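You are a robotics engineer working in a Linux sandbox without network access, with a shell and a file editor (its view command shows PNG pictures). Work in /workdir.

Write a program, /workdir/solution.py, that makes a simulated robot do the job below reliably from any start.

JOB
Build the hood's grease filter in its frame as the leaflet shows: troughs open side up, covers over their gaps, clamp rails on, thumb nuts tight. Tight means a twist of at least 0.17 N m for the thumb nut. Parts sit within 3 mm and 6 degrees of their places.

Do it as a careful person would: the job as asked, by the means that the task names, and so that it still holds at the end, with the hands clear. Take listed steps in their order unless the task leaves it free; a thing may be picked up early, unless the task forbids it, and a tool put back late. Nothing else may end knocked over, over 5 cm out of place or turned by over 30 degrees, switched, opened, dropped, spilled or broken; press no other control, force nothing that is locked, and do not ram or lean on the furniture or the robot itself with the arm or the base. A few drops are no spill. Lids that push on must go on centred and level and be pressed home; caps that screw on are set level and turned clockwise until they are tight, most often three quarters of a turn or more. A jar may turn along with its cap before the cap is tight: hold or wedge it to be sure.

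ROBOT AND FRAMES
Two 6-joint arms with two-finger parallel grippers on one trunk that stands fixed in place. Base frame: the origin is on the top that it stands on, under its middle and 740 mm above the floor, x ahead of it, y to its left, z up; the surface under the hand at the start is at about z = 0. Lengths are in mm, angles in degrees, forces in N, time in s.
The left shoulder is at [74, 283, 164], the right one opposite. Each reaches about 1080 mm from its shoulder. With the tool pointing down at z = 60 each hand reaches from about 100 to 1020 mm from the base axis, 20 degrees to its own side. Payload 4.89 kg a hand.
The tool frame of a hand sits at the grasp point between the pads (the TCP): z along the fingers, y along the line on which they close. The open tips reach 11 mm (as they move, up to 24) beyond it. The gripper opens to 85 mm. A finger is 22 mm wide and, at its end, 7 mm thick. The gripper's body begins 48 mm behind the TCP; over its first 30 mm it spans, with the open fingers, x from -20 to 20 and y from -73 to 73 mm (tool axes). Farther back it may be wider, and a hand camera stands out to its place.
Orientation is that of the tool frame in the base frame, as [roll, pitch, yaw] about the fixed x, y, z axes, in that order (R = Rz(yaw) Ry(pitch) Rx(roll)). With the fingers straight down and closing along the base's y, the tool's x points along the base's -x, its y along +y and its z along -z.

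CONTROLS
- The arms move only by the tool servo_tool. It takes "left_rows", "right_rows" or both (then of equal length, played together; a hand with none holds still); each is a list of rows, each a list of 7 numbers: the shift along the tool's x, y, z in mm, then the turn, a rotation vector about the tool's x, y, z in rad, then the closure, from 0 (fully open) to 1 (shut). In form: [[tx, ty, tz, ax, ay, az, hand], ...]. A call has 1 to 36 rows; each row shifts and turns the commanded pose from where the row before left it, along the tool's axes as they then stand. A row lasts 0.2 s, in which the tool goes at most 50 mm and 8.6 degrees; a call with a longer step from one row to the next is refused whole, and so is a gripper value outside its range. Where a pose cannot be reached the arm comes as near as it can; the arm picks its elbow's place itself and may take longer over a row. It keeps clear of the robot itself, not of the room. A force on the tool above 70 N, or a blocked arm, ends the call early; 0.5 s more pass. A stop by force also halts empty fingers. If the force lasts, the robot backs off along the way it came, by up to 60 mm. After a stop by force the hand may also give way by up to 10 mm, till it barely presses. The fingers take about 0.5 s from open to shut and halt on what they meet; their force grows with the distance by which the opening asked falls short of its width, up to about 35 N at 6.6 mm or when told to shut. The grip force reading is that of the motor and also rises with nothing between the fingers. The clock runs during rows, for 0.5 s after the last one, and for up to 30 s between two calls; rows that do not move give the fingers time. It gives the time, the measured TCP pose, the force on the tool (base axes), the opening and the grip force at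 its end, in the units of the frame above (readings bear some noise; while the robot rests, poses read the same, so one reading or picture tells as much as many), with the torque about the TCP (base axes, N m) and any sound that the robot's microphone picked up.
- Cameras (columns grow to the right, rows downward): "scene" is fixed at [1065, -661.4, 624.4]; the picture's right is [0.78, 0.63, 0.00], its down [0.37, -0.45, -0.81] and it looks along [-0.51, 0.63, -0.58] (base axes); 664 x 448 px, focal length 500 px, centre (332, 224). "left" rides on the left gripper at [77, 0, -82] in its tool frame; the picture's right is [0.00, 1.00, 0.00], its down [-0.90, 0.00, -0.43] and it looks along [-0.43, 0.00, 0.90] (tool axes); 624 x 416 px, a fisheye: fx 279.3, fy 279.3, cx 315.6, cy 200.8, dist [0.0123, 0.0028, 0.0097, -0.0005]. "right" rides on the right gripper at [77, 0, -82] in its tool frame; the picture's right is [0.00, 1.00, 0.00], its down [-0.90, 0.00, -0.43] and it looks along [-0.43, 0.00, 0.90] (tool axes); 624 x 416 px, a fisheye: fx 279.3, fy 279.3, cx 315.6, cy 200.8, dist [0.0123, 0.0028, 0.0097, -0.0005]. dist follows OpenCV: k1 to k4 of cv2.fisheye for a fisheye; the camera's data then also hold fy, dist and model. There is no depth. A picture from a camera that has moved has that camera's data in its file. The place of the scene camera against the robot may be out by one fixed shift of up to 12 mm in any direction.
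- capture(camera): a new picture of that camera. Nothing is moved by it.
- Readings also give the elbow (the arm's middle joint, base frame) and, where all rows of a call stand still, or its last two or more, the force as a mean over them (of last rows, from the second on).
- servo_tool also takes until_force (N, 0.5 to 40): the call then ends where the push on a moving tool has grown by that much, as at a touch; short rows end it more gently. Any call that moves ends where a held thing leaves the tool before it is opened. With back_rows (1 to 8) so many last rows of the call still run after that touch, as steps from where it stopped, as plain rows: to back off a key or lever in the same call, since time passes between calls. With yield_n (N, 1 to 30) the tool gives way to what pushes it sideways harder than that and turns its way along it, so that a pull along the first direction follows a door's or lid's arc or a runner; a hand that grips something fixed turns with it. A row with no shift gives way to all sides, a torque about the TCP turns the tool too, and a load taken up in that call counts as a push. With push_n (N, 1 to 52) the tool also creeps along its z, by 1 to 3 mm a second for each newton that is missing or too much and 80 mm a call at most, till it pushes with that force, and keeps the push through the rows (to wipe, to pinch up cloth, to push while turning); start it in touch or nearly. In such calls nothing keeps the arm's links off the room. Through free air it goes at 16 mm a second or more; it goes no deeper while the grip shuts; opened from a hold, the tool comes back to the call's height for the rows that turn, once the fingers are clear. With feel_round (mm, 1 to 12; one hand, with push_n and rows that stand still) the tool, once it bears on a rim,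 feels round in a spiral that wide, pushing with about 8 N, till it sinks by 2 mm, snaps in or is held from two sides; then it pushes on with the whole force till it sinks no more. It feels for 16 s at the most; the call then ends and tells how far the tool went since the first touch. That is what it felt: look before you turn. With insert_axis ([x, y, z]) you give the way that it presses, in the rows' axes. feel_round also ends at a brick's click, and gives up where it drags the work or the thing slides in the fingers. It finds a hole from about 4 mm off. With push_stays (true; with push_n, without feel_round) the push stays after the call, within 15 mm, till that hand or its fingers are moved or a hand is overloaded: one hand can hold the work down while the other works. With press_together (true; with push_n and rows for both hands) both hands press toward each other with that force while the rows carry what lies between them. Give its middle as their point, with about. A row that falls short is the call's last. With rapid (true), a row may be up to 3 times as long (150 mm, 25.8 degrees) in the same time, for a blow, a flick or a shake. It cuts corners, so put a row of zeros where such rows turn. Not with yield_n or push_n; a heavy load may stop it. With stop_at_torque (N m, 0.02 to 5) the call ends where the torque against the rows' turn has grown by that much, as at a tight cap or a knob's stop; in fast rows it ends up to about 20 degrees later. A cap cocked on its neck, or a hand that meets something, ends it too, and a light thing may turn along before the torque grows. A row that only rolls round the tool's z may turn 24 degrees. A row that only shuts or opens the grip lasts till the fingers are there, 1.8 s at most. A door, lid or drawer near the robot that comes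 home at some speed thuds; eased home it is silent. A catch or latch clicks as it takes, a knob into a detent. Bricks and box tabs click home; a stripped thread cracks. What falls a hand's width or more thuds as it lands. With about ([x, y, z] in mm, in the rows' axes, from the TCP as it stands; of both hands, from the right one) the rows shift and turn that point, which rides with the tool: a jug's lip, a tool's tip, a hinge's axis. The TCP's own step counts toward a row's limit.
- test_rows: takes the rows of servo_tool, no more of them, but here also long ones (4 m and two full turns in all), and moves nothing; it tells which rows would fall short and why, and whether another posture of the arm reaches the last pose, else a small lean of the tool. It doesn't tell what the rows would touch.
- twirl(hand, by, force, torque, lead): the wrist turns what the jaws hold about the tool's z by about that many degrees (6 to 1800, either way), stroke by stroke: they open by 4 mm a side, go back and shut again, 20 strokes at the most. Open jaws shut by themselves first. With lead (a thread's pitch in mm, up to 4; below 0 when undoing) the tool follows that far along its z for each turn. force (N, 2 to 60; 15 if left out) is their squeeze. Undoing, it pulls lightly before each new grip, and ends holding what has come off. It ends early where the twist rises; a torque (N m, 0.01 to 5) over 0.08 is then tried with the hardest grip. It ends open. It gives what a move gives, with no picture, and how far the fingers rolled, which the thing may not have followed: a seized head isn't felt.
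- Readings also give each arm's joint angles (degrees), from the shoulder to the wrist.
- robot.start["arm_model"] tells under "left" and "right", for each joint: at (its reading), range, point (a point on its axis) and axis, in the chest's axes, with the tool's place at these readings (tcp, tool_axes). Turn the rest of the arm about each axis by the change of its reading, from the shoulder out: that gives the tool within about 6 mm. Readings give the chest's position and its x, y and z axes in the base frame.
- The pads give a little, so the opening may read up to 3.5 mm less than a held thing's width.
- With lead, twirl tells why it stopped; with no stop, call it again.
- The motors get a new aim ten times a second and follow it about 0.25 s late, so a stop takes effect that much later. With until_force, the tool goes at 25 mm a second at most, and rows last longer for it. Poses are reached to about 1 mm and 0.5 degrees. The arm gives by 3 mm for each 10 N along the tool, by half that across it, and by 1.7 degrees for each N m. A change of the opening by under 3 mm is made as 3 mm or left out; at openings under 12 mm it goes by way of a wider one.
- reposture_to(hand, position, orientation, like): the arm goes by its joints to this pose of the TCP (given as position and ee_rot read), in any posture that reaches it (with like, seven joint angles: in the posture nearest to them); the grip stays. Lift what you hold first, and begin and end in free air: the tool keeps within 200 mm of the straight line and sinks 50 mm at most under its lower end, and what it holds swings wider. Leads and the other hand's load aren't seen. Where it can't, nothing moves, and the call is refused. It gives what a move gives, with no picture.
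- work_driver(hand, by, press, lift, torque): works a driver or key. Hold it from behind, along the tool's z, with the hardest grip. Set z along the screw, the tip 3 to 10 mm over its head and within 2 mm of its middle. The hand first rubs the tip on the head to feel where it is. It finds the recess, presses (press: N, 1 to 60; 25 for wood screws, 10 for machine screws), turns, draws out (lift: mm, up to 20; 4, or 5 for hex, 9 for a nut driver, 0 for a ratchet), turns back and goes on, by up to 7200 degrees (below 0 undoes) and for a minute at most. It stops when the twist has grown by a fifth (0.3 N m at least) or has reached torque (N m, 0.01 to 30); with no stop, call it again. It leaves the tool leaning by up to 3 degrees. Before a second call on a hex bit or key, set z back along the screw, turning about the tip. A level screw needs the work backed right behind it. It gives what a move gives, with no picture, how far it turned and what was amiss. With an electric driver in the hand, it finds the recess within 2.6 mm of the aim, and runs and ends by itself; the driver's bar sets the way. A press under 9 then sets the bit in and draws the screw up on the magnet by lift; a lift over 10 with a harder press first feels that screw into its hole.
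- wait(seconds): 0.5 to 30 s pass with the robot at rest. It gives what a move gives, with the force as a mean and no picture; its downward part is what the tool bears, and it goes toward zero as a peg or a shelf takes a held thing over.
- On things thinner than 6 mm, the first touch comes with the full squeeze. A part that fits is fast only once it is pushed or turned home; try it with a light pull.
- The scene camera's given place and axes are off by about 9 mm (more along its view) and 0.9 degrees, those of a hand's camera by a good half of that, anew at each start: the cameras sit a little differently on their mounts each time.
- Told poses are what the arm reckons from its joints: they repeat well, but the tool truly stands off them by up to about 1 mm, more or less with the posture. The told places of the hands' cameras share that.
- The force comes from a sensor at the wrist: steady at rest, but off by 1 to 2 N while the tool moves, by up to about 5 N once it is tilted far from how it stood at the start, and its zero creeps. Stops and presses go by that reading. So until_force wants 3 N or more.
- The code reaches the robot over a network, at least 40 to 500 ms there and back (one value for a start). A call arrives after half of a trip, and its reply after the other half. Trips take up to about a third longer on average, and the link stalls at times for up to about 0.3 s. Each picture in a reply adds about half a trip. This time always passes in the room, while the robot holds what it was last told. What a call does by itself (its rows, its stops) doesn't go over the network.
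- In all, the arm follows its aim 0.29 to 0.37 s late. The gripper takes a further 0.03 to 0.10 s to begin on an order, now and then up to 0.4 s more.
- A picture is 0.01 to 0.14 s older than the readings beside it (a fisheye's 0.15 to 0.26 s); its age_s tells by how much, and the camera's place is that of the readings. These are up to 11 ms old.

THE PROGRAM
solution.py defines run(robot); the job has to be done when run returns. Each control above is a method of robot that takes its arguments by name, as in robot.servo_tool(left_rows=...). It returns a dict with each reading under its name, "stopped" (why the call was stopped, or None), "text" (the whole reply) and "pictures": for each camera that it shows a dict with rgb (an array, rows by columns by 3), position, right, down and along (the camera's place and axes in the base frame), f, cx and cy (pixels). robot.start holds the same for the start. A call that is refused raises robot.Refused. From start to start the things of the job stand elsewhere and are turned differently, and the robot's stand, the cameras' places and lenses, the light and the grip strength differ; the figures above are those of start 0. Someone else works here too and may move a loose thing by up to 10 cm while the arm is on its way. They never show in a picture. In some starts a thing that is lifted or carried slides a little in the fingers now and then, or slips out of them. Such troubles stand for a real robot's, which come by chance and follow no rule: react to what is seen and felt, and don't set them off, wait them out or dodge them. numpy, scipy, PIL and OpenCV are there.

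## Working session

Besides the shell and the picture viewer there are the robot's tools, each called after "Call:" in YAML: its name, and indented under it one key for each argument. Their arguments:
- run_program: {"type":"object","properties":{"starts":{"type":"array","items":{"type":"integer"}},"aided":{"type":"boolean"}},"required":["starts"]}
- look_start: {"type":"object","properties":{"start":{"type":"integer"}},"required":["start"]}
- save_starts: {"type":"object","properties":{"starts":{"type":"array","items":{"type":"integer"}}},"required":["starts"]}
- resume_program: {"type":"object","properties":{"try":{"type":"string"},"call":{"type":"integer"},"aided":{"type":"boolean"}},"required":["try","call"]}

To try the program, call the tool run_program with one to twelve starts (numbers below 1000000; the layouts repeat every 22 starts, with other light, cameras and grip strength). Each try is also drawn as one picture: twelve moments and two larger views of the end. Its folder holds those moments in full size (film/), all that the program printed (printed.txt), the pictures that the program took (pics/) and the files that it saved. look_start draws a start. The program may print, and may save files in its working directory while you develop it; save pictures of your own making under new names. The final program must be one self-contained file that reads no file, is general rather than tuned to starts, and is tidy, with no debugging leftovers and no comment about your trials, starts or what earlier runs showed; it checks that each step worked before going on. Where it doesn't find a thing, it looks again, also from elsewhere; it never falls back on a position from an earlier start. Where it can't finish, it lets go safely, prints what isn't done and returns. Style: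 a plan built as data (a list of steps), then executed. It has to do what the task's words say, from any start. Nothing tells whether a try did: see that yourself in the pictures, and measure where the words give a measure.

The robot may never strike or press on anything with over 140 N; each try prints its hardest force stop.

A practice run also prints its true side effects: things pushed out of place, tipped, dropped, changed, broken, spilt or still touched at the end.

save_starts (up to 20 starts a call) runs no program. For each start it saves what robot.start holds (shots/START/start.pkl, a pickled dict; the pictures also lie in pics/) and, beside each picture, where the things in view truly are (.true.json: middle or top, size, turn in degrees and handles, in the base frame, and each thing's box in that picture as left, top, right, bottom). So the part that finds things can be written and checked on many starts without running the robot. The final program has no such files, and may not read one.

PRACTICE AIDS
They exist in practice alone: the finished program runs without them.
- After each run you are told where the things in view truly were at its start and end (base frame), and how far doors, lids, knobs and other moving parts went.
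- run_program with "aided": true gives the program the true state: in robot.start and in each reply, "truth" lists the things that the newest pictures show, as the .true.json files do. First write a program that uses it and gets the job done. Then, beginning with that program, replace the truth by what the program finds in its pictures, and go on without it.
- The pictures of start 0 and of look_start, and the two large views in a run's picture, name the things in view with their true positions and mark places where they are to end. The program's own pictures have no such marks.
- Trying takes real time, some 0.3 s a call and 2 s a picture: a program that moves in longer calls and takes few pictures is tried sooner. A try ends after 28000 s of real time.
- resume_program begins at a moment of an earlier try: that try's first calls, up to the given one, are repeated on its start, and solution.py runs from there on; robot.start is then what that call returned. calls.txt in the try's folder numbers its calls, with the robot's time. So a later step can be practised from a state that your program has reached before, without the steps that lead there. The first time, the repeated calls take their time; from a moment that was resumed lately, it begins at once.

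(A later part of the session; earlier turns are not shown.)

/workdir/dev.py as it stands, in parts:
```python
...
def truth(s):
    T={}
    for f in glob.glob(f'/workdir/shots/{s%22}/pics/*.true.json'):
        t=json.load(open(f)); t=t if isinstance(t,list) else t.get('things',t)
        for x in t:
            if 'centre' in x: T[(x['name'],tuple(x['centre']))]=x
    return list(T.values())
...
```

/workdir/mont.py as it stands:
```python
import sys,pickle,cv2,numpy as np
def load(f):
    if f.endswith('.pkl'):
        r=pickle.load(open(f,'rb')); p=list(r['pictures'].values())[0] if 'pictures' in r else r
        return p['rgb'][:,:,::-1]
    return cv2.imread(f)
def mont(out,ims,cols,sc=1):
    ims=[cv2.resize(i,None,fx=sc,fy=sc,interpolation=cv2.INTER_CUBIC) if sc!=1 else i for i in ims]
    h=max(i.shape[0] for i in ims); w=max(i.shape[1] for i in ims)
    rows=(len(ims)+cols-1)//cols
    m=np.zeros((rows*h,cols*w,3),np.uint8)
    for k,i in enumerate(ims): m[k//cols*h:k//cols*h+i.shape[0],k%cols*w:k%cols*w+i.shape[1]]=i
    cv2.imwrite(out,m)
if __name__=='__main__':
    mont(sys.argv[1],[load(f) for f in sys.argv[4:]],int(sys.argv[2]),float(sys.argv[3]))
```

View /workdir/start0/pics/000_scene.png

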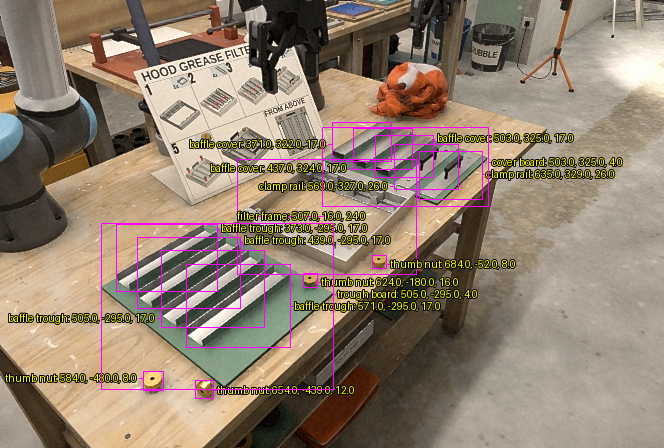

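```bash
cd /workdir && cat base.py | head -120; echo ------; cat exA.py; echo -----; cat ex6.py; ls runs
```

```text
import numpy as np, pickle, cv2
from scipy.spatial.transform import Rotation as Rot

def rpy(r): return Rot.from_euler('xyz', r, degrees=True).as_matrix()
def rz(a): return Rot.from_euler('z', a, degrees=True).as_matrix()
def ry(a): return Rot.from_euler('y', a, degrees=True).as_matrix()
def rx(a): return Rot.from_euler('x', a, degrees=True).as_matrix()
DOWN = np.diag([-1., 1., -1.])
def down(yaw=0., tilt=0.): return rz(yaw) @ DOWN @ ry(tilt)

class Bot:
    def __init__(s, robot):
        s.r = robot; s.last = robot.start; s.grip = {'left': 0., 'right': 0.}; s.n = 0
    def pose(s, h): return np.array(s.last[h+'_position'], float), rpy(s.last[h+'_ee_rot'])
    def rows(s, p0, R0, p1, R1, g, step=45., ang=8.):
        rv = Rot.from_matrix(R0.T @ R1).as_rotvec()
        n = int(max(1, np.ceil(np.linalg.norm(p1-p0)/step), np.ceil(np.degrees(np.linalg.norm(rv))/ang)))
        out = []; R = R0
        for i in range(n):
            out.append([*(R.T @ (p1-p0)/n), *(rv/n), g]); R = R @ Rot.from_rotvec(rv/n).as_matrix()
        return [[float(v) for v in r] for r in out]
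    def servo(s, h, rows, **k):
        s.last = s.r.servo_tool(**{h+'_rows': rows}, **k); return s.last
    def go(s, h, p, R=None, g=None, step=45., ang=8., **k):
        p0, R0 = s.pose(h)
        if R is None: R = R0
        if g is not None: s.grip[h] = g
        rows = s.rows(p0, R0, np.array(p, float), R, s.grip[h], step, ang)
        for i in range(0, len(rows), 36): s.servo(h, rows[i:i+36], **k)
        q, Q = s.pose(h)
        print(h, 'go', np.round(p,1), 'err', np.round(q-p,2), 'ang %.2f' % np.degrees(Rot.from_matrix(R.T@Q).magnitude()), s.last['stopped'], 'F', s.last[h+'_wrist_force'], 'w', s.last[h+'_width'], 't', s.last['clock'], s.last[h+'_joint angles'])
        return s.last
    def snap(s, cam, name):
        r = s.r.capture(camera=cam)
        pickle.dump(r, open(f'{name}.pkl', 'wb'))
        return r
------
class A:
    def __init__(s,robot,h):
        s.r=robot;s.h=h;s.last=robot.start;s.g=0.;s.sync()
    def pose(s): return np.array(s.last[s.h+'_position'],float),rpy(s.last[s.h+'_ee_rot'])
    def sync(s): s.p,s.R=s.pose()
    def go(s,p,R=None,step=45,tag='',still=0,**k):
        R=s.R if R is None else R; p=np.array(p,float)
        rows=Bot.rows(None,s.p,s.R,p,R,s.g,step,8.)+[[0,0,0,0,0,0,s.g]]*still
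        s.last=s.r.servo_tool(**{s.h+'_rows':rows},**k); s.p,s.R=p,R
        q,Q=s.pose()
        print(tag,np.round(p,1),'err',np.round(q-p,1),np.round(np.degrees(Rot.from_matrix(Q@R.T).as_rotvec()),2),'F',s.last[s.h+'_wrist_force'],'w',s.last[s.h+'_width'],(s.last['stopped'] or '')[:40])
        if s.last['stopped']: s.sync()
    def grip(s,w):
        s.g=float(np.clip(1-w/85.2,0,1)); s.last=s.r.servo_tool(**{s.h+'_rows':[[0,0,0,0,0,0,s.g]]}); print('grip',w,s.last[s.h+'_width'],s.last[s.h+'_grip_force'],s.last[s.h+'_wrist_force'])
    def snap(s,n):
        r=s.r.capture(camera=s.h); r.update({a:v for a,v in s.last.items() if a.startswith(s.h)}); pickle.dump(r,open(n+'.pkl','wb'))
-----
import os
def run(robot):
    np.set_printoptions(suppress=True)
    V=int(os.getcwd().split('start')[-1])//22
    L,R=A(robot,'left'),A(robot,'right')
    F=np.array([506.9,16,0]);FR=rz(95.34)
    a=L; a.g=1-30/85.2
    src=[635.2,328.4]
    a.go(np.r_[src,110],down(-88.9),tag='over'); a.go(np.r_[src,52.5],step=20,tag='down'); a.grip(1); a.go(np.r_[src,125],tag='lift')
    d=F+FR@[-121+(3 if V==2 else 0),0,0]
    a.go(d+[0,0,125],down(5.34)); a.go(d+[0,0,98]); a.go(d+[0,0,73],step=4,until_force=6,tag='set')
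    if a.pose()[0][2]>80:
        a.last=robot.servo_tool(left_rows=[[0,0,0,0,0,0,a.g]]*3,push_n=8,feel_round=5); print(a.last['text'][:900]); a.sync()
        a.go(np.r_[a.p[:2],73],step=4,until_force=6,tag='set')
    a.snap('rail'); a.grip(17); a.go(a.p+[0,0,80]); a.go([500,350,250],down(0))
    R.g=1-40/85.2; R.go([584.2,-479.8,100],down(0),still=1); R.go([584.2,-479.8,29],step=20); R.grip(15); R.go([584.2,-479.8,130],still=1)
    d=F+FR@[-121,-95+(1.5 if V==2 else 0),0]
    R.go(d+[0,0,130],down(100)); R.go(d+[0,0,86],still=1); R.go(d+[0,0,85],still=1);R.snap('n_hover')
    R.go(d+[0,0,55],step=3,until_force=5,tag='set'); R.snap('n_set')
    def nut():
        r=robot.capture(camera='right')
        return [(t['centre'],t['yaw'],t['tilt']) for t in r.get('truth',[]) if t['name']=='thumb nut' and t['centre'][2]>25]
    def show(tag):
        l=R.last; print(tag,l['clock'],l['right_position'],l['right_ee_rot'][2],'F',l['right_wrist_force'],'T',l['right_wrist_torque'][2],l['right_width'],l['right_grip_force'],l['stopped'],[x for x in l['text'].split('\n') if 'sound' in x or 'hear' in x])
    print(nut())
    z=[0,0,0,0,0]
    a=np.radians(23.5); g=1-15/85.2; o=1-33/85.2
    if V==1:
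        for i in range(3):
            R.last=robot.twirl(hand='right',by=1080,force=15,torque=0.25,lead=1.0); print('\n'.join(l for l in R.last['text'].split('\n') if not l.startswith(('left','chest')))); print(nut())
            if R.last['stopped']: break
    else:
      if V==3:
        try: print(robot.test_rows(right_rows=[z+[1.0,g]])['text'][:300]); robot.servo_tool(right_rows=[z+[1.0,g],z+[-1.0,g]],rapid=True); print('big roll ok')
        except robot.Refused as e: print(e)
      for i in range(16):
        if V==0: R.last=robot.servo_tool(right_rows=[z+[a,g]]*10,push_n=4,stop_at_torque=0.25)
        else: R.last=robot.servo_tool(right_rows=[[0,0,0.065,0,0,a,g]]*10,stop_at_torque=0.25)
        show('turn')
        if R.last['stopped']: print(R.last['text']); break
        R.last=robot.servo_tool(right_rows=[z+[0,o]]+[z+[-a,o]]*10+[z+[0,g]]); show('back')
        if i%3==0: print(nut())
    R.snap('n_end'); print(nut())
002_start1
003_start0
005_start0
006_start0
007_start14
007_start18
007_start6
007_start9
008_start0
008_start10
008_start11
008_start12
008_start15
008_start3
008_start5
008_start8
009_start0
009_start22
009_start44
009_start66
010_start0
010_start22
010_start44
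010_start66
```

```bash
cd /workdir && cat > lay.py <<'E'
from dev import *
for s in range(22):
    T=truth(s)
    out={}
    for x in T: out.setdefault(x['name'],[]).append(x)
    f=lambda x:'(%d,%d,%d)'%tuple(x['centre'])
    print('L',s,'F',*[f(x)+str(x.get('turn',x.get('yaw'))) for x in out.get('filter frame',[])],'| T',*[f(x) for x in out.get('baffle trough',[])],'| C',*[f(x) for x in out.get('baffle cover',[])],'| R',*[f(x) for x in out.get('clamp rail',[])],'| N',*[f(x) for x in out.get('thumb nut',[])])
print(T[0]); print([x for x in T if x['name']=='thumb nut'][0])
E
python3 lay.py
```

```text
L 0 F (507,16,24)95.0 | T (571,-295,17) (505,-295,17) (439,-295,17) (373,-295,17) | C (503,325,17) (437,324,17) (371,322,17) | R (635,329,26) (569,327,26) | N (654,-439,12) (584,-480,8) (684,-52,8) (624,-180,16)
L 1 F (501,8,24)91.0 | T (574,-277,17) (508,-279,17) (442,-280,17) (376,-282,17) | C (505,315,17) (439,315,17) (373,315,17) | R (646,298,26) (571,315,26) | N (638,-239,16) (648,-456,8) (671,-111,8) (583,-447,8)
L 2 F (470,10,24)89.0 | T (572,-285,17) (506,-282,17) (440,-279,17) (375,-276,17) | C (509,319,17) (443,319,17) (377,319,17) | R (641,318,26) (575,319,26) | N (524,-493,8) (594,-504,8) (659,20,8) (692,-351,8)
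L 3 F (450,-4,24)175.0 | T (571,-295,17) (505,-295,17) (439,-295,17) (373,-295,17) | C (503,308,17) (437,306,17) (372,283,17) | R (646,353,26) (569,310,26) | N (534,-474,8) (658,-313,16) (614,-454,8) (669,-179,16)
L 4 F (487,7,24)95.0 | T (571,-295,17) (505,-295,17) (439,-295,17) (373,-295,17) | C (505,315,17) (439,315,17) (373,315,17) | R (660,386,26) (571,315,26) | N (674,-128,8) (641,-265,16) (433,-429,8) (612,-456,8)
L 5 F (487,105,24)91.0 | T (571,-195,17) (505,-195,17) (439,-195,17) (373,-195,17) | C (505,415,17) (439,415,17) (366,386,17) | R (637,415,26) (571,415,26) | N (683,-290,12) (685,-151,8) (656,72,8) (419,-334,8)
L 6 F (438,18,24)0.0 | T (567,-307,17) (501,-312,17) (435,-316,17) (363,-420,17) | C (505,315,17) (439,315,17) (373,315,17) | R (658,272,26) (571,315,26) | N (703,-318,8) (613,-203,16) (625,-400,16) (626,-140,8)
L 7 F (522,12,24)93.0 | T (572,-299,17) (506,-304,17) (440,-310,17) (375,-315,17) | C (507,315,17) (441,313,17) (375,311,17) | R (639,319,26) (573,317,26) | N (699,-57,8) (671,-295,16) (638,-222,16) (674,-393,16)
L 8 F (466,96,24)89.0 | T (571,-195,17) (505,-195,17) (439,-195,17) (373,-195,17) | C (504,426,17) (439,416,17) (374,405,17) | R (634,448,26) (569,437,26) | N (645,22,8) (470,-328,11) (693,-255,8) (682,183,8)
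L 9 F (485,11,24)90.0 | T (574,-319,17) (508,-316,17) (442,-313,17) (376,-310,17) | C (505,315,17) (439,315,17) (371,282,17) | R (684,298,23) (571,315,26) | N (489,-451,10) (673,-13,8) (682,83,8) (655,-107,8)
L 10 F (466,16,24)93.0 | T (571,-295,17) (505,-295,17) (439,-295,17) (373,-295,17) | C (505,315,17) (441,364,17) (373,315,17) | R (635,402,26) (571,315,26) | N (501,-495,8) (583,-460,8) (535,-162,10) (648,-123,8)
L 11 F (495,110,24)90.0 | T (571,-195,17) (505,-195,17) (439,-195,17) (373,-195,17) | C (508,417,17) (442,420,17) (376,422,17) | R (640,413,26) (574,415,26) | N (468,-388,8) (663,26,8) (394,-62,11) (674,158,8)
L 12 F (502,56,24)87.0 | T (571,-245,17) (505,-245,17) (439,-245,17) (352,-334,17) | C (504,363,17) (438,365,17) (372,368,17) | R (635,358,26) (570,360,26) | N (651,-368,16) (678,-262,10) (687,-62,8) (352,-179,16)
L 13 F (480,3,24)88.0 | T (571,-295,17) (505,-295,17) (439,-270,17) (373,-295,17) | C (505,306,17) (439,305,17) (373,304,17) | R (668,322,26) (571,306,26) | N (692,-355,8) (684,-214,8) (662,-35,8) (538,-490,8)
L 14 F (476,15,24)82.0 | T (571,-295,17) (505,-295,17) (439,-295,17) (373,-295,17) | C (501,346,17) (435,345,17) (369,343,17) | R (678,342,24) (567,347,26) | N (202,-282,8) (664,-467,8) (678,-194,10) (665,-86,8)
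L 15 F (472,46,24)-91.0 | T (571,-245,17) (505,-245,17) (439,-245,17) (373,-245,17) | C (509,366,17) (443,365,17) (377,364,17) | R (693,311,22) (575,367,26) | N (388,-389,8) (643,-409,8) (651,8,8) (564,-431,8)
L 16 F (465,14,24)3.0 | T (571,-295,17) (505,-295,17) (439,-295,17) (373,-295,17) | C (502,324,17) (436,325,17) (370,326,17) | R (635,373,26) (568,323,26) | N (615,-428,8) (668,-298,16) (645,-350,16) (651,49,8)
L 17 F (469,-2,24)86.0 | T (571,-295,17) (505,-295,17) (439,-295,17) (373,-295,17) | C (506,333,17) (440,334,17) (375,385,17) | R (638,331,26) (572,332,26) | N (621,-222,16) (374,-459,8) (689,-406,8) (686,-94,8)
L 18 F (456,18,24)94.0 | T (568,-288,17) (502,-286,17) (436,-283,17) (472,-428,14) | C (504,327,17) (438,326,17) (372,324,17) | R (635,330,26) (570,328,26) | N (675,-107,8) (497,-163,16) (625,-463,8) (643,-23,8)
L 19 F (449,7,24)85.0 | T (571,-295,17) (509,-328,17) (439,-295,17) (373,-295,17) | C (505,315,17) (439,315,17) (373,315,17) | R (637,315,26) (571,315,26) | N (681,-389,10) (644,-82,8) (629,-333,16) (653,-452,8)
L 20 F (484,10,24)94.0 | T (571,-295,17) (505,-295,17) (439,-295,17) (338,-375,17) | C (494,306,17) (439,315,17) (373,315,17) | R (656,407,26) (571,315,26) | N (668,-459,8) (463,-472,8) (620,-361,16) (665,-68,8)
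L 21 F (454,-32,24)86.0 | T (574,-354,17) (509,-349,17) (443,-345,17) (369,-351,17) | C (507,278,17) (441,283,17) (375,287,17) | R (638,270,26) (572,274,26) | N (628,-400,16) (634,-185,8) (668,-271,16) (655,-78,8)
{'name': 'filter frame', 'centre': [454.0, -32.0, 24.0], 'size': [282.0, 268.0, 48.0], 'yaw': 86.0, 'tilt': 0, 'foot_top_z': [0.0, 48.0], 'box': [-10, -115, 227, 139]}
{'name': 'thumb nut', 'centre': [628.0, -400.0, 16.0], 'size': [25.0, 25.0, 15.0], 'yaw': 37.0, 'tilt': 0, 'foot_top_z': [8.0, 23.0], 'box': [-12, 146, -2, 160]}
```

```bash
cd /workdir && ls view | head -80; ls runs/008_start0 runs/009_start0 runs/010_start0; cat ex4.py | head -60; cat ex5.py | head -70
```

```text
a.png
b.png
scenes0.png
scenes1.png
runs/008_start0:
L0.pkl
L1.pkl
L2.pkl
LS.pkl
R0.pkl
R1.pkl
R2.pkl
R4.pkl
RS.pkl
calls.txt
cover.pkl
end.pkl
film
film.png
log.txt
mid.pkl
nut00.pkl
nut01.pkl
pics
post.pkl
pre.pkl
printed.txt
rail.pkl
solution.py

runs/009_start0:
film
film.png
pics
printed.txt
solution.py

runs/010_start0:
calls.txt
film
film.png
n_end.pkl
n_hover.pkl
n_set.pkl
pics
printed.txt
rail.pkl
solution.py
import time
def run(robot):
    last=[robot.start]; yaw={'left':0,'right':0}; G={'left':0,'right':0}
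    def pose(h): return np.array(last[0][h+'_position'],float),rpy(last[0][h+'_ee_rot'])
    def go(**T):
        n=1;P={}
        for h,(p,y) in T.items():
            p0,R0=pose(h); n=max(n,np.ceil(np.linalg.norm(p-p0)/70),np.ceil(abs(y-yaw[h])/18))
        n=int(n);a={}
        for h,(p,y) in T.items():
            p0,R0=pose(h); rows=[];R=R0
            for i in range(1,n+1):
                Q=down(yaw[h]+(y-yaw[h])*i/n); rows.append([float(v) for v in [*(R.T@(p-p0)/n),*Rot.from_matrix(R.T@Q).as_rotvec(),G[h]]]); R=Q
            a[h+'_rows']=rows+[[0,0,0,0,0,0,G[h]]]; yaw[h]=y
        last[0]=robot.servo_tool(rapid=True,**a)
        print(n,last[0]['clock'],last[0]['stopped'],[np.round(pose(h)[0]-T[h][0],1).tolist() for h in T])
    def cam(c,y): return np.array(c,float)-down(y)@[77,0,-82],y
    seen={}
    def snap(h,n):
        r=robot.capture(camera=h); r.update({a:v for a,v in last[0].items() if a.startswith(h)}); pickle.dump(r,open(n+'.pkl','wb'))
        for t in r['truth']: seen[t['name'],tuple(t['centre'])]=t
    for t in robot.start['truth']: seen[t['name'],tuple(t['centre'])]=t
    go(right=cam([430,-270,380],0),left=cam([430,340,380],0)); snap('right','R0'); snap('left','L0')
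    F=np.array([t for t in seen.values() if t['name']=='filter frame'][0]['centre'])*[1,1,0]
    go(right=cam([470,-330,380],-90),left=cam(F+[0,80,250],-90)); snap('right','R3'); snap('left','L1')
    go(right=cam([470,-450,380],90),left=cam(F+[0,-60,250],90)); snap('right','R4'); snap('left','L2')
    go(right=cam(F+[0,-80,250],90),left=cam([470,380,380],90)); snap('right','R1'); snap('left','L3')
    rails=[t for t in seen.values() if t['name']=='clamp rail']; rail=max(rails,key=lambda t:t['centre'][0])
    go(right=cam(F+[0,60,250],-90),left=(np.r_[500,450,200.],0)); snap('right','R2')
    ya=lambda t:t['yaw']%180-180 if t['yaw']%180>45 else t['yaw']%180
    tr=max([t for t in seen.values() if t['name']=='baffle trough'],key=lambda t:t['tilt']*10+abs(t['yaw']%180-90))
    go(right=(np.r_[tr['centre'][:2],110],ya(tr)),left=(np.r_[rail['centre'][:2],120],ya(rail))); snap('right','trough'); snap('left','rail')
    cv=max([t for t in seen.values() if t['name']=='baffle cover'],key=lambda t:t['tilt']*10+abs(t['yaw']%180-90))
    nuts=sorted([t for t in seen.values() if t['name']=='thumb nut'],key=lambda t:-t['tilt'])
    for k,t in enumerate(nuts[:3]):
        if t['centre'][1]>100: continue
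        for j,y in enumerate((0,90) if t['tilt'] else (90 if k%2 else 0,)):
            T=dict(right=(np.r_[t['centre'][:2],95]-down(y)@[35,0,0],y))
            if k==0 and j==0: T['left']=(np.r_[cv['centre'][:2],110],ya(cv))
            go(**T); snap('right',f'nut{k}{j}')
            if k==0 and j==0: snap('left','cover')
    print([t for t in seen.values() if t['name']=='leaflet'])
import time
def run(robot):
    last=[robot.start]; yaw={'left':0,'right':0}; G={'left':0,'right':0}
    def pose(h): return np.array(last[0][h+'_position'],float),rpy(last[0][h+'_ee_rot'])
    def go(v=70,**T):
        n=1;P={}
        for h,(p,y) in T.items():
            p0,R0=pose(h); n=max(n,np.ceil(np.linalg.norm(p-p0)/v),np.ceil(abs(y-yaw[h])/18))
        n=int(n);a={}
        for h,(p,y) in T.items():
            p0,R0=pose(h); rows=[];R=R0
            for i in range(1,n+1):
                Q=down(yaw[h]+(y-yaw[h])*i/n); rows.append([float(v) for v in [*(R.T@(p-p0)/n),*Rot.from_matrix(R.T@Q).as_rotvec(),G[h]]]); R=Q
            a[h+'_rows']=rows+[[0,0,0,0,0,0,G[h]]]; yaw[h]=y
        last[0]=robot.servo_tool(rapid=True,**a)
        0 and print(n,last[0]['clock'],last[0]['stopped'],[np.round(pose(h)[0]-T[h][0],1).tolist() for h in T])
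    def cam(c,y): return np.array(c,float)-down(y)@[77,0,-82],y
    seen={}
    def snap(h,n):
        r=robot.capture(camera=h); r.update({a:v for a,v in last[0].items() if a.startswith(h)}); pickle.dump(r,open(n+'.pkl','wb'))
        for t in r['truth']: seen[t['name'],tuple(t['centre'])]=t
    for t in robot.start['truth']: seen[t['name'],tuple(t['centre'])]=t
    log=open('log.txt','w')
    def leaf(n,h='right'):
        snap(h,n); r=pickle.load(open(n+'.pkl','rb')); print(n,[(t['centre'],t['yaw'],t['tilt']) for t in r['truth'] if t['name']=='leaflet'],last[0]['stopped'],file=log,flush=True)
    go(right=(pose('right')[0],110),left=(pose('left')[0],-110)); leaf('RS'); leaf('LS','left')
    F=np.array([t for t in seen.values() if t['name']=='filter frame'][0]['centre'])*[1,1,0]
    go(right=cam([470,-420,380],90),left=cam(F+[0,90,250],-90)); leaf('R4'); snap('left','L1')
    go(right=cam([430,-270,380],0),left=cam(F+[0,-60,250],90)); snap('right','R0'); snap('left','L2')
    go(right=cam(F+[0,-130,250],90),left=cam([380,300,400],0)); leaf('R1'); snap('left','L0')
    go(right=cam(F+[0,0,250],-90)); snap('right','R2')
    rail=max([t for t in seen.values() if t['name']=='clamp rail'],key=lambda t:t['centre'][0])
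    ya=lambda t:t['yaw']%180-180 if t['yaw']%180>45 else t['yaw']%180
    nuts=sorted([t for t in seen.values() if t['name']=='thumb nut' and t['centre'][1]<-100 and t['centre'][0]>300],key=lambda t:-t['tilt'])
    for j,y in enumerate((0,90)):
        go(right=(np.r_[nuts[0]['centre'][:2],95]-down(y)@[35,0,0],y)); snap('right',f'nut0{j}')
    cv=min([t for t in seen.values() if t['name']=='baffle cover'],key=lambda t:t['centre'][0])
    go(right=(np.r_[480,-200,250.],110),left=(np.r_[cv['centre'][:2],110],ya(cv)),v=25); leaf('pre'); snap('left','cover')
    go(left=(np.r_[rail['centre'][:2],120],ya(rail)),v=20); snap('left','rail'); leaf('mid')
    go(left=(np.r_[rail['centre'][:2],75],ya(rail)),v=10); leaf('post')
    go(left=(np.r_[450,250,200.],0),v=30); leaf('end')
```

```bash
cd /workdir && cat runs/009_start0/solution.py | sed -n '/^def run/,$p' | head -80; cat runs/009_start0/printed.txt | cut -c1-200 | head -70
```

```text
def run(robot):
import os
def run(robot):
    np.set_printoptions(suppress=True)
    V=int(os.getcwd().split('start')[-1])//22
    L,R=A(robot,'left'),A(robot,'right')
    F=np.array([506.9,16,0]);FR=rz(95.34)
    a=L; a.g=1-30/85.2
    src=[635.2,328.4]
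    a.go(np.r_[src,110],down(-88.9),tag='over'); a.go(np.r_[src,52.5],step=20,tag='down'); a.grip(1); a.go(np.r_[src,125],tag='lift')
    d=F+FR@[-121+(3 if V==2 else 0),0,0]
    a.go(d+[0,0,125],down(5.34)); a.go(d+[0,0,98]); a.go(d+[0,0,73],step=4,until_force=6,tag='set')
    if a.pose()[0][2]>80:
        a.last=robot.servo_tool(left_rows=[[0,0,0,0,0,0,a.g]]*3,push_n=8,feel_round=5); print(a.last['text'][:900]); a.sync()
        a.go(np.r_[a.p[:2],73],step=4,until_force=6,tag='set')
    a.snap('rail'); a.grip(17); a.go(a.p+[0,0,80]); a.go([500,350,250],down(0))
    R.g=1-40/85.2; R.go([584.2,-479.8,100],down(0),still=1); R.go([584.2,-479.8,29],step=20); R.grip(15); R.go([584.2,-479.8,130],still=1)
    d=F+FR@[-121,-95+(1.5 if V==2 else 0),0]
    R.go(d+[0,0,130],down(100)); R.go(d+[0,0,86],still=1); R.go(d+[0,0,85],still=1);R.snap('n_hover')
    R.go(d+[0,0,55],step=3,until_force=5,tag='set'); R.snap('n_set')
    def nut():
        r=robot.capture(camera='right')
        return [(t['centre'],t['yaw'],t['tilt']) for t in r.get('truth',[]) if t['name']=='thumb nut' and t['centre'][2]>25]
    def show(tag):
        l=R.last; print(tag,l['clock'],l['right_position'],l['right_ee_rot'][2],'F',l['right_wrist_force'],'T',l['right_wrist_torque'][2],l['right_width'],l['right_grip_force'],l['stopped'],[x for x in l['text'].split('\n') if 'sound' in x or 'hear' in x])
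    print(nut())
    z=[0,0,0,0,0]
    a=np.radians(23.5); g=1-15/85.2; o=1-33/85.2
    if V==1:
        for i in range(3):
            R.last=robot.twirl(hand='right',by=1080,force=15,torque=0.25,lead=1.0); print('\n'.join(l for l in R.last['text'].split('\n') if not l.startswith(('left','chest')))); print(nut())
            if R.last['stopped']: break
    else:
      if V==3:
        try: print(robot.test_rows(right_rows=[z+[1.0,g]])['text'][:300]); robot.servo_tool(right_rows=[z+[1.0,g],z+[-1.0,g]],rapid=True); print('big roll ok')
        except robot.Refused as e: print(e)
      for i in range(16):
        if V==0: R.last=robot.servo_tool(right_rows=[z+[a,g]]*10,push_n=4,stop_at_torque=0.25)
        else: R.last=robot.servo_tool(right_rows=[[0,0,0.065,0,0,a,g]]*10,stop_at_torque=0.25)
        show('turn')
        if R.last['stopped']: print(R.last['text']); break
        R.last=robot.servo_tool(right_rows=[z+[0,o]]+[z+[-a,o]]*10+[z+[0,g]]); show('back')
        if i%3==0: print(nut())
    R.snap('n_end'); print(nut())
Traceback (most recent call last):
  File "solution.py", line 54
    import os
    ^^^^^^
IndentationError: expected an indented block after function definition on line 53
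```

View /workdir/start0/pics/000_right.png

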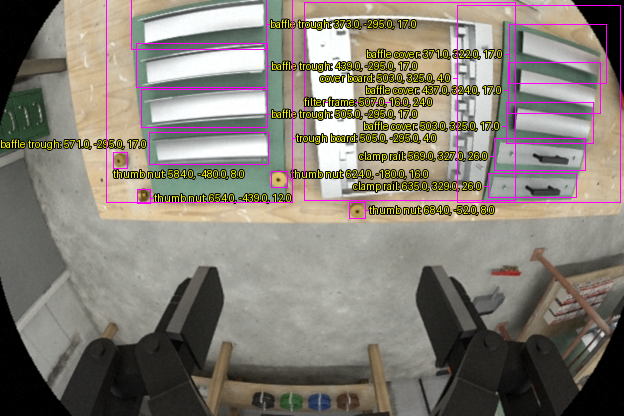

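```bash
cd /workdir && cat t2.py | head -40; python3 - <<'E'
import pickle
s=pickle.load(open('/workdir/shots/0/start.pkl','rb'))
print(s.keys()); print(s['arm_model']['right']['range'], s['arm_model']['left']['range'])
E
cat runs/010_start66/printed.txt | cut -c1-220 | tail -25; cat runs/010_start44/printed.txt | cut -c1-220 | tail -32; nproc
```

```text
from dev import *
LF={0:(182,70,83),3:(179,67,91),5:(183,67,96),6:(179,46,89),8:(177,117,89),9:(187,-10,91),10:(185,-19,91),11:(210,59,85),12:(185,81,92),14:(184,-24,92),15:(187,37,85),18:(174,-23,94)}
class R: pass
for s,(x,y,a) in LF.items():
    r=R(); r.start=pickle.load(open(f'shots/{s}/start.pkl','rb')); o=[]; fr=[x for x in truth(s) if 'frame' in x['name']][0]['centre']
    for side in('left','right'):
        A=Arm(r,side,r.start); A.leaflet=shift(x,y)@turn(z=a)@shift(0,-97); g=A.sign
        f=lambda p,yaw=0:(lambda q:None if q is None else round(A.leaflet_room(q)))(A.angles_for(tool_at(p,yaw)))
        o.append([round(A.leaflet_room(A.angles))]+[f(p) for p in((470,g*380,430),(450,g*340,450),(400,g*330,450),(510,g*300,300),(560,g*300,300))]+[f((fr[0],fr[1]-g*17,220),-g*90),f((fr[0]-40,fr[1],300),-g*180)])
    print(s,o)
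t=time.time(); rows=A.rows_through([tool_at((500,0,100),170)],45); print(len(rows),time.time()-t)
dict_keys(['stopped', 'text', 'clock', 'left_position', 'left_ee_rot', 'left_wrist_force', 'left_wrist_torque', 'left_width', 'left_grip_force', 'left_joint angles', 'left_elbow', 'right_position', 'right_ee_rot', 'right_wrist_force', 'right_wrist_torque', 'right_width', 'right_grip_force', 'right_joint angles', 'right_elbow', 'chest position', 'chest axes', 'pictures', 'arm_model'])
[[-170.0, 170.0], [-95.0, 112.0], [0.0, 0.0], [2.0, 164.0], [-66.0, 273.0], [-170.0, 170.0], [-175.0, 175.0]] [[-170.0, 170.0], [-95.0, 112.0], [0.0, 0.0], [2.0, 164.0], [-66.0, 273.0], [-170.0, 170.0], [-175.0, 175.0]]
turn 87.6 [613.0, -94.7, 66.6] 44.9 F [0.5, 0.2, -0.1] T 0.01 14.8 0.1 None []
back 91.5 [612.8, -94.5, 67.0] -79.8 F [0.3, 0.1, 0.0] T 0.01 14.8 0.1 None []
[]
turn 94.2 [612.8, -95.1, 65.7] 45.0 F [0.3, 0.2, 0.4] T -0.01 14.8 0.1 None []
back 98.1 [612.5, -94.9, 65.9] -79.9 F [-0.1, 0.2, 0.4] T 0.01 14.8 0.0 None []
turn 100.8 [612.6, -95.1, 64.9] 44.9 F [0.2, 0.1, 0.3] T 0.02 14.8 0.1 None []
back 104.7 [613.1, -95.3, 64.9] -80.2 F [0.6, 0.0, -0.3] T 0.02 14.8 0.0 None []
turn 107.4 [612.9, -95.3, 63.6] 44.9 F [0.3, 0.3, 0.5] T 0.02 14.8 0.0 None []
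back 111.3 [612.4, -95.3, 63.7] -80.0 F [0.2, 0.3, 0.1] T 0.01 14.8 0.0 None []
[]
turn 114.1 [612.7, -94.9, 62.7] 44.7 F [0.4, -0.2, 0.1] T 0.0 14.8 0.0 None []
back 118.0 [612.7, -94.7, 62.6] -79.9 F [0.5, 0.1, 0.1] T 0.0 15.1 0.1 None []
turn 120.7 [612.5, -94.7, 61.3] 44.8 F [0.5, 0.0, 0.7] T 0.0 15.1 0.1 None []
back 124.5 [612.6, -95.0, 61.7] -80.0 F [0.3, 0.3, -0.4] T 0.01 15.1 0.1 None []
turn 127.2 [612.8, -95.1, 60.6] 44.8 F [0.2, -0.1, -0.3] T 0.02 15.1 0.0 None []
back 131.1 [612.5, -94.9, 60.8] -80.0 F [0.4, 0.1, 0.0] T 0.04 15.1 0.0 None []
[]
turn 134.1 [612.5, -95.0, 59.4] 45.1 F [0.5, -0.1, -0.2] T 0.01 15.1 0.3 None []
back 138.0 [612.7, -95.4, 59.6] -80.2 F [0.3, -0.1, 0.2] T 0.02 15.1 0.1 None []
turn 140.7 [612.7, -95.1, 58.9] 44.8 F [0.6, -0.1, -0.1] T 0.0 15.1 0.0 None []
back 144.6 [612.5, -94.9, 58.6] -79.8 F [0.5, -0.2, 0.1] T 0.01 15.1 0.1 None []
turn 147.3 [612.5, -95.1, 58.1] 44.9 F [0.9, -0.1, 0.0] T 0.01 15.1 0.0 None []
back 151.2 [613.1, -95.7, 57.7] -80.3 F [0.0, 0.2, 0.0] T -0.01 15.1 0.1 None []
[]
[]
turn 80.4 [611.3, -97.0, 63.8] 45.0 F [-3.8, -3.4, 0.8] T 0.02 23.0 27.6 None []
back 85.0 [611.6, -96.0, 63.8] -80.0 F [-1.8, -0.6, 1.3] T -0.02 24.6 24.6 None []
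turn 88.0 [611.3, -97.2, 63.1] 45.0 F [-3.5, -4.2, 0.9] T 0.02 23.0 29.0 None []
back 92.6 [611.7, -95.6, 62.9] -80.1 F [-0.7, 0.2, 0.4] T 0.01 24.6 24.6 None []
[([612.0, -96.0, 44.0], -68.0, 0)]
turn 96.0 [611.3, -97.0, 62.3] 44.8 F [-4.1, -3.1, 0.9] T 0.02 22.6 29.6 None []
back 100.7 [611.8, -95.9, 62.1] -80.0 F [-0.4, -0.2, 0.4] T 0.02 24.6 24.5 None []
turn 103.7 [611.5, -97.0, 61.6] 44.8 F [-4.5, -3.7, 3.8] T 0.02 23.0 28.2 None []
back 108.3 [611.4, -96.0, 61.1] -80.1 F [-1.3, -0.7, 0.5] T 0.02 24.6 25.1 None []
turn 110.7 [611.4, -96.2, 60.3] 131.2 F [0.8, 1.1, 0.9] T 0.0 24.6 27.4 stopped in row 8 (right hand): the torque grew by the amount asked; the commanded pose is now the measured one []
clock: 110.7
left_position: [613.2, 399.8, 220.2]
left_ee_rot: [179.9, 0.1, 167.6]
left_wrist_force: [-0.3, -0.3, -0.2]
left_wrist_torque: [0.09, -0.07, -0.03]
left_width: 17.2
left_grip_force: 0.0
left_joint angles: [-11.9, 8.7, 0.0, 99.4, 108.2, 90.1, -24.2]
left_elbow: [124.1, 425.9, 584.0]
right_position: [611.4, -96.2, 60.3]
right_ee_rot: [-179.8, 0.1, 131.2]
right_wrist_force: [0.8, 1.1, 0.9]
right_wrist_torque: [0.01, 0.14, 0.0]
right_width: 24.6
right_grip_force: 27.4
right_joint angles: [18.4, 29.6, 0.0, 96.6, 126.0, 90.2, 67.2]
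right_elbow: [257.0, -347.0, 534.1]
right joints allow a turn about the tool's z of: [110.0, -230.0]
chest position: [-0.1, 0.1, 163.9]
chest axes: [[1.0, 0.0, 0.0], [0.0, 1.0, 0.0], [0.0, 0.0, 1.0]]
stopped in row 8 (right hand): the torque grew by the amount asked; the commanded pose is now the measured one
[([612.0, -97.0, 43.0], 106.0, 0)]
2
```

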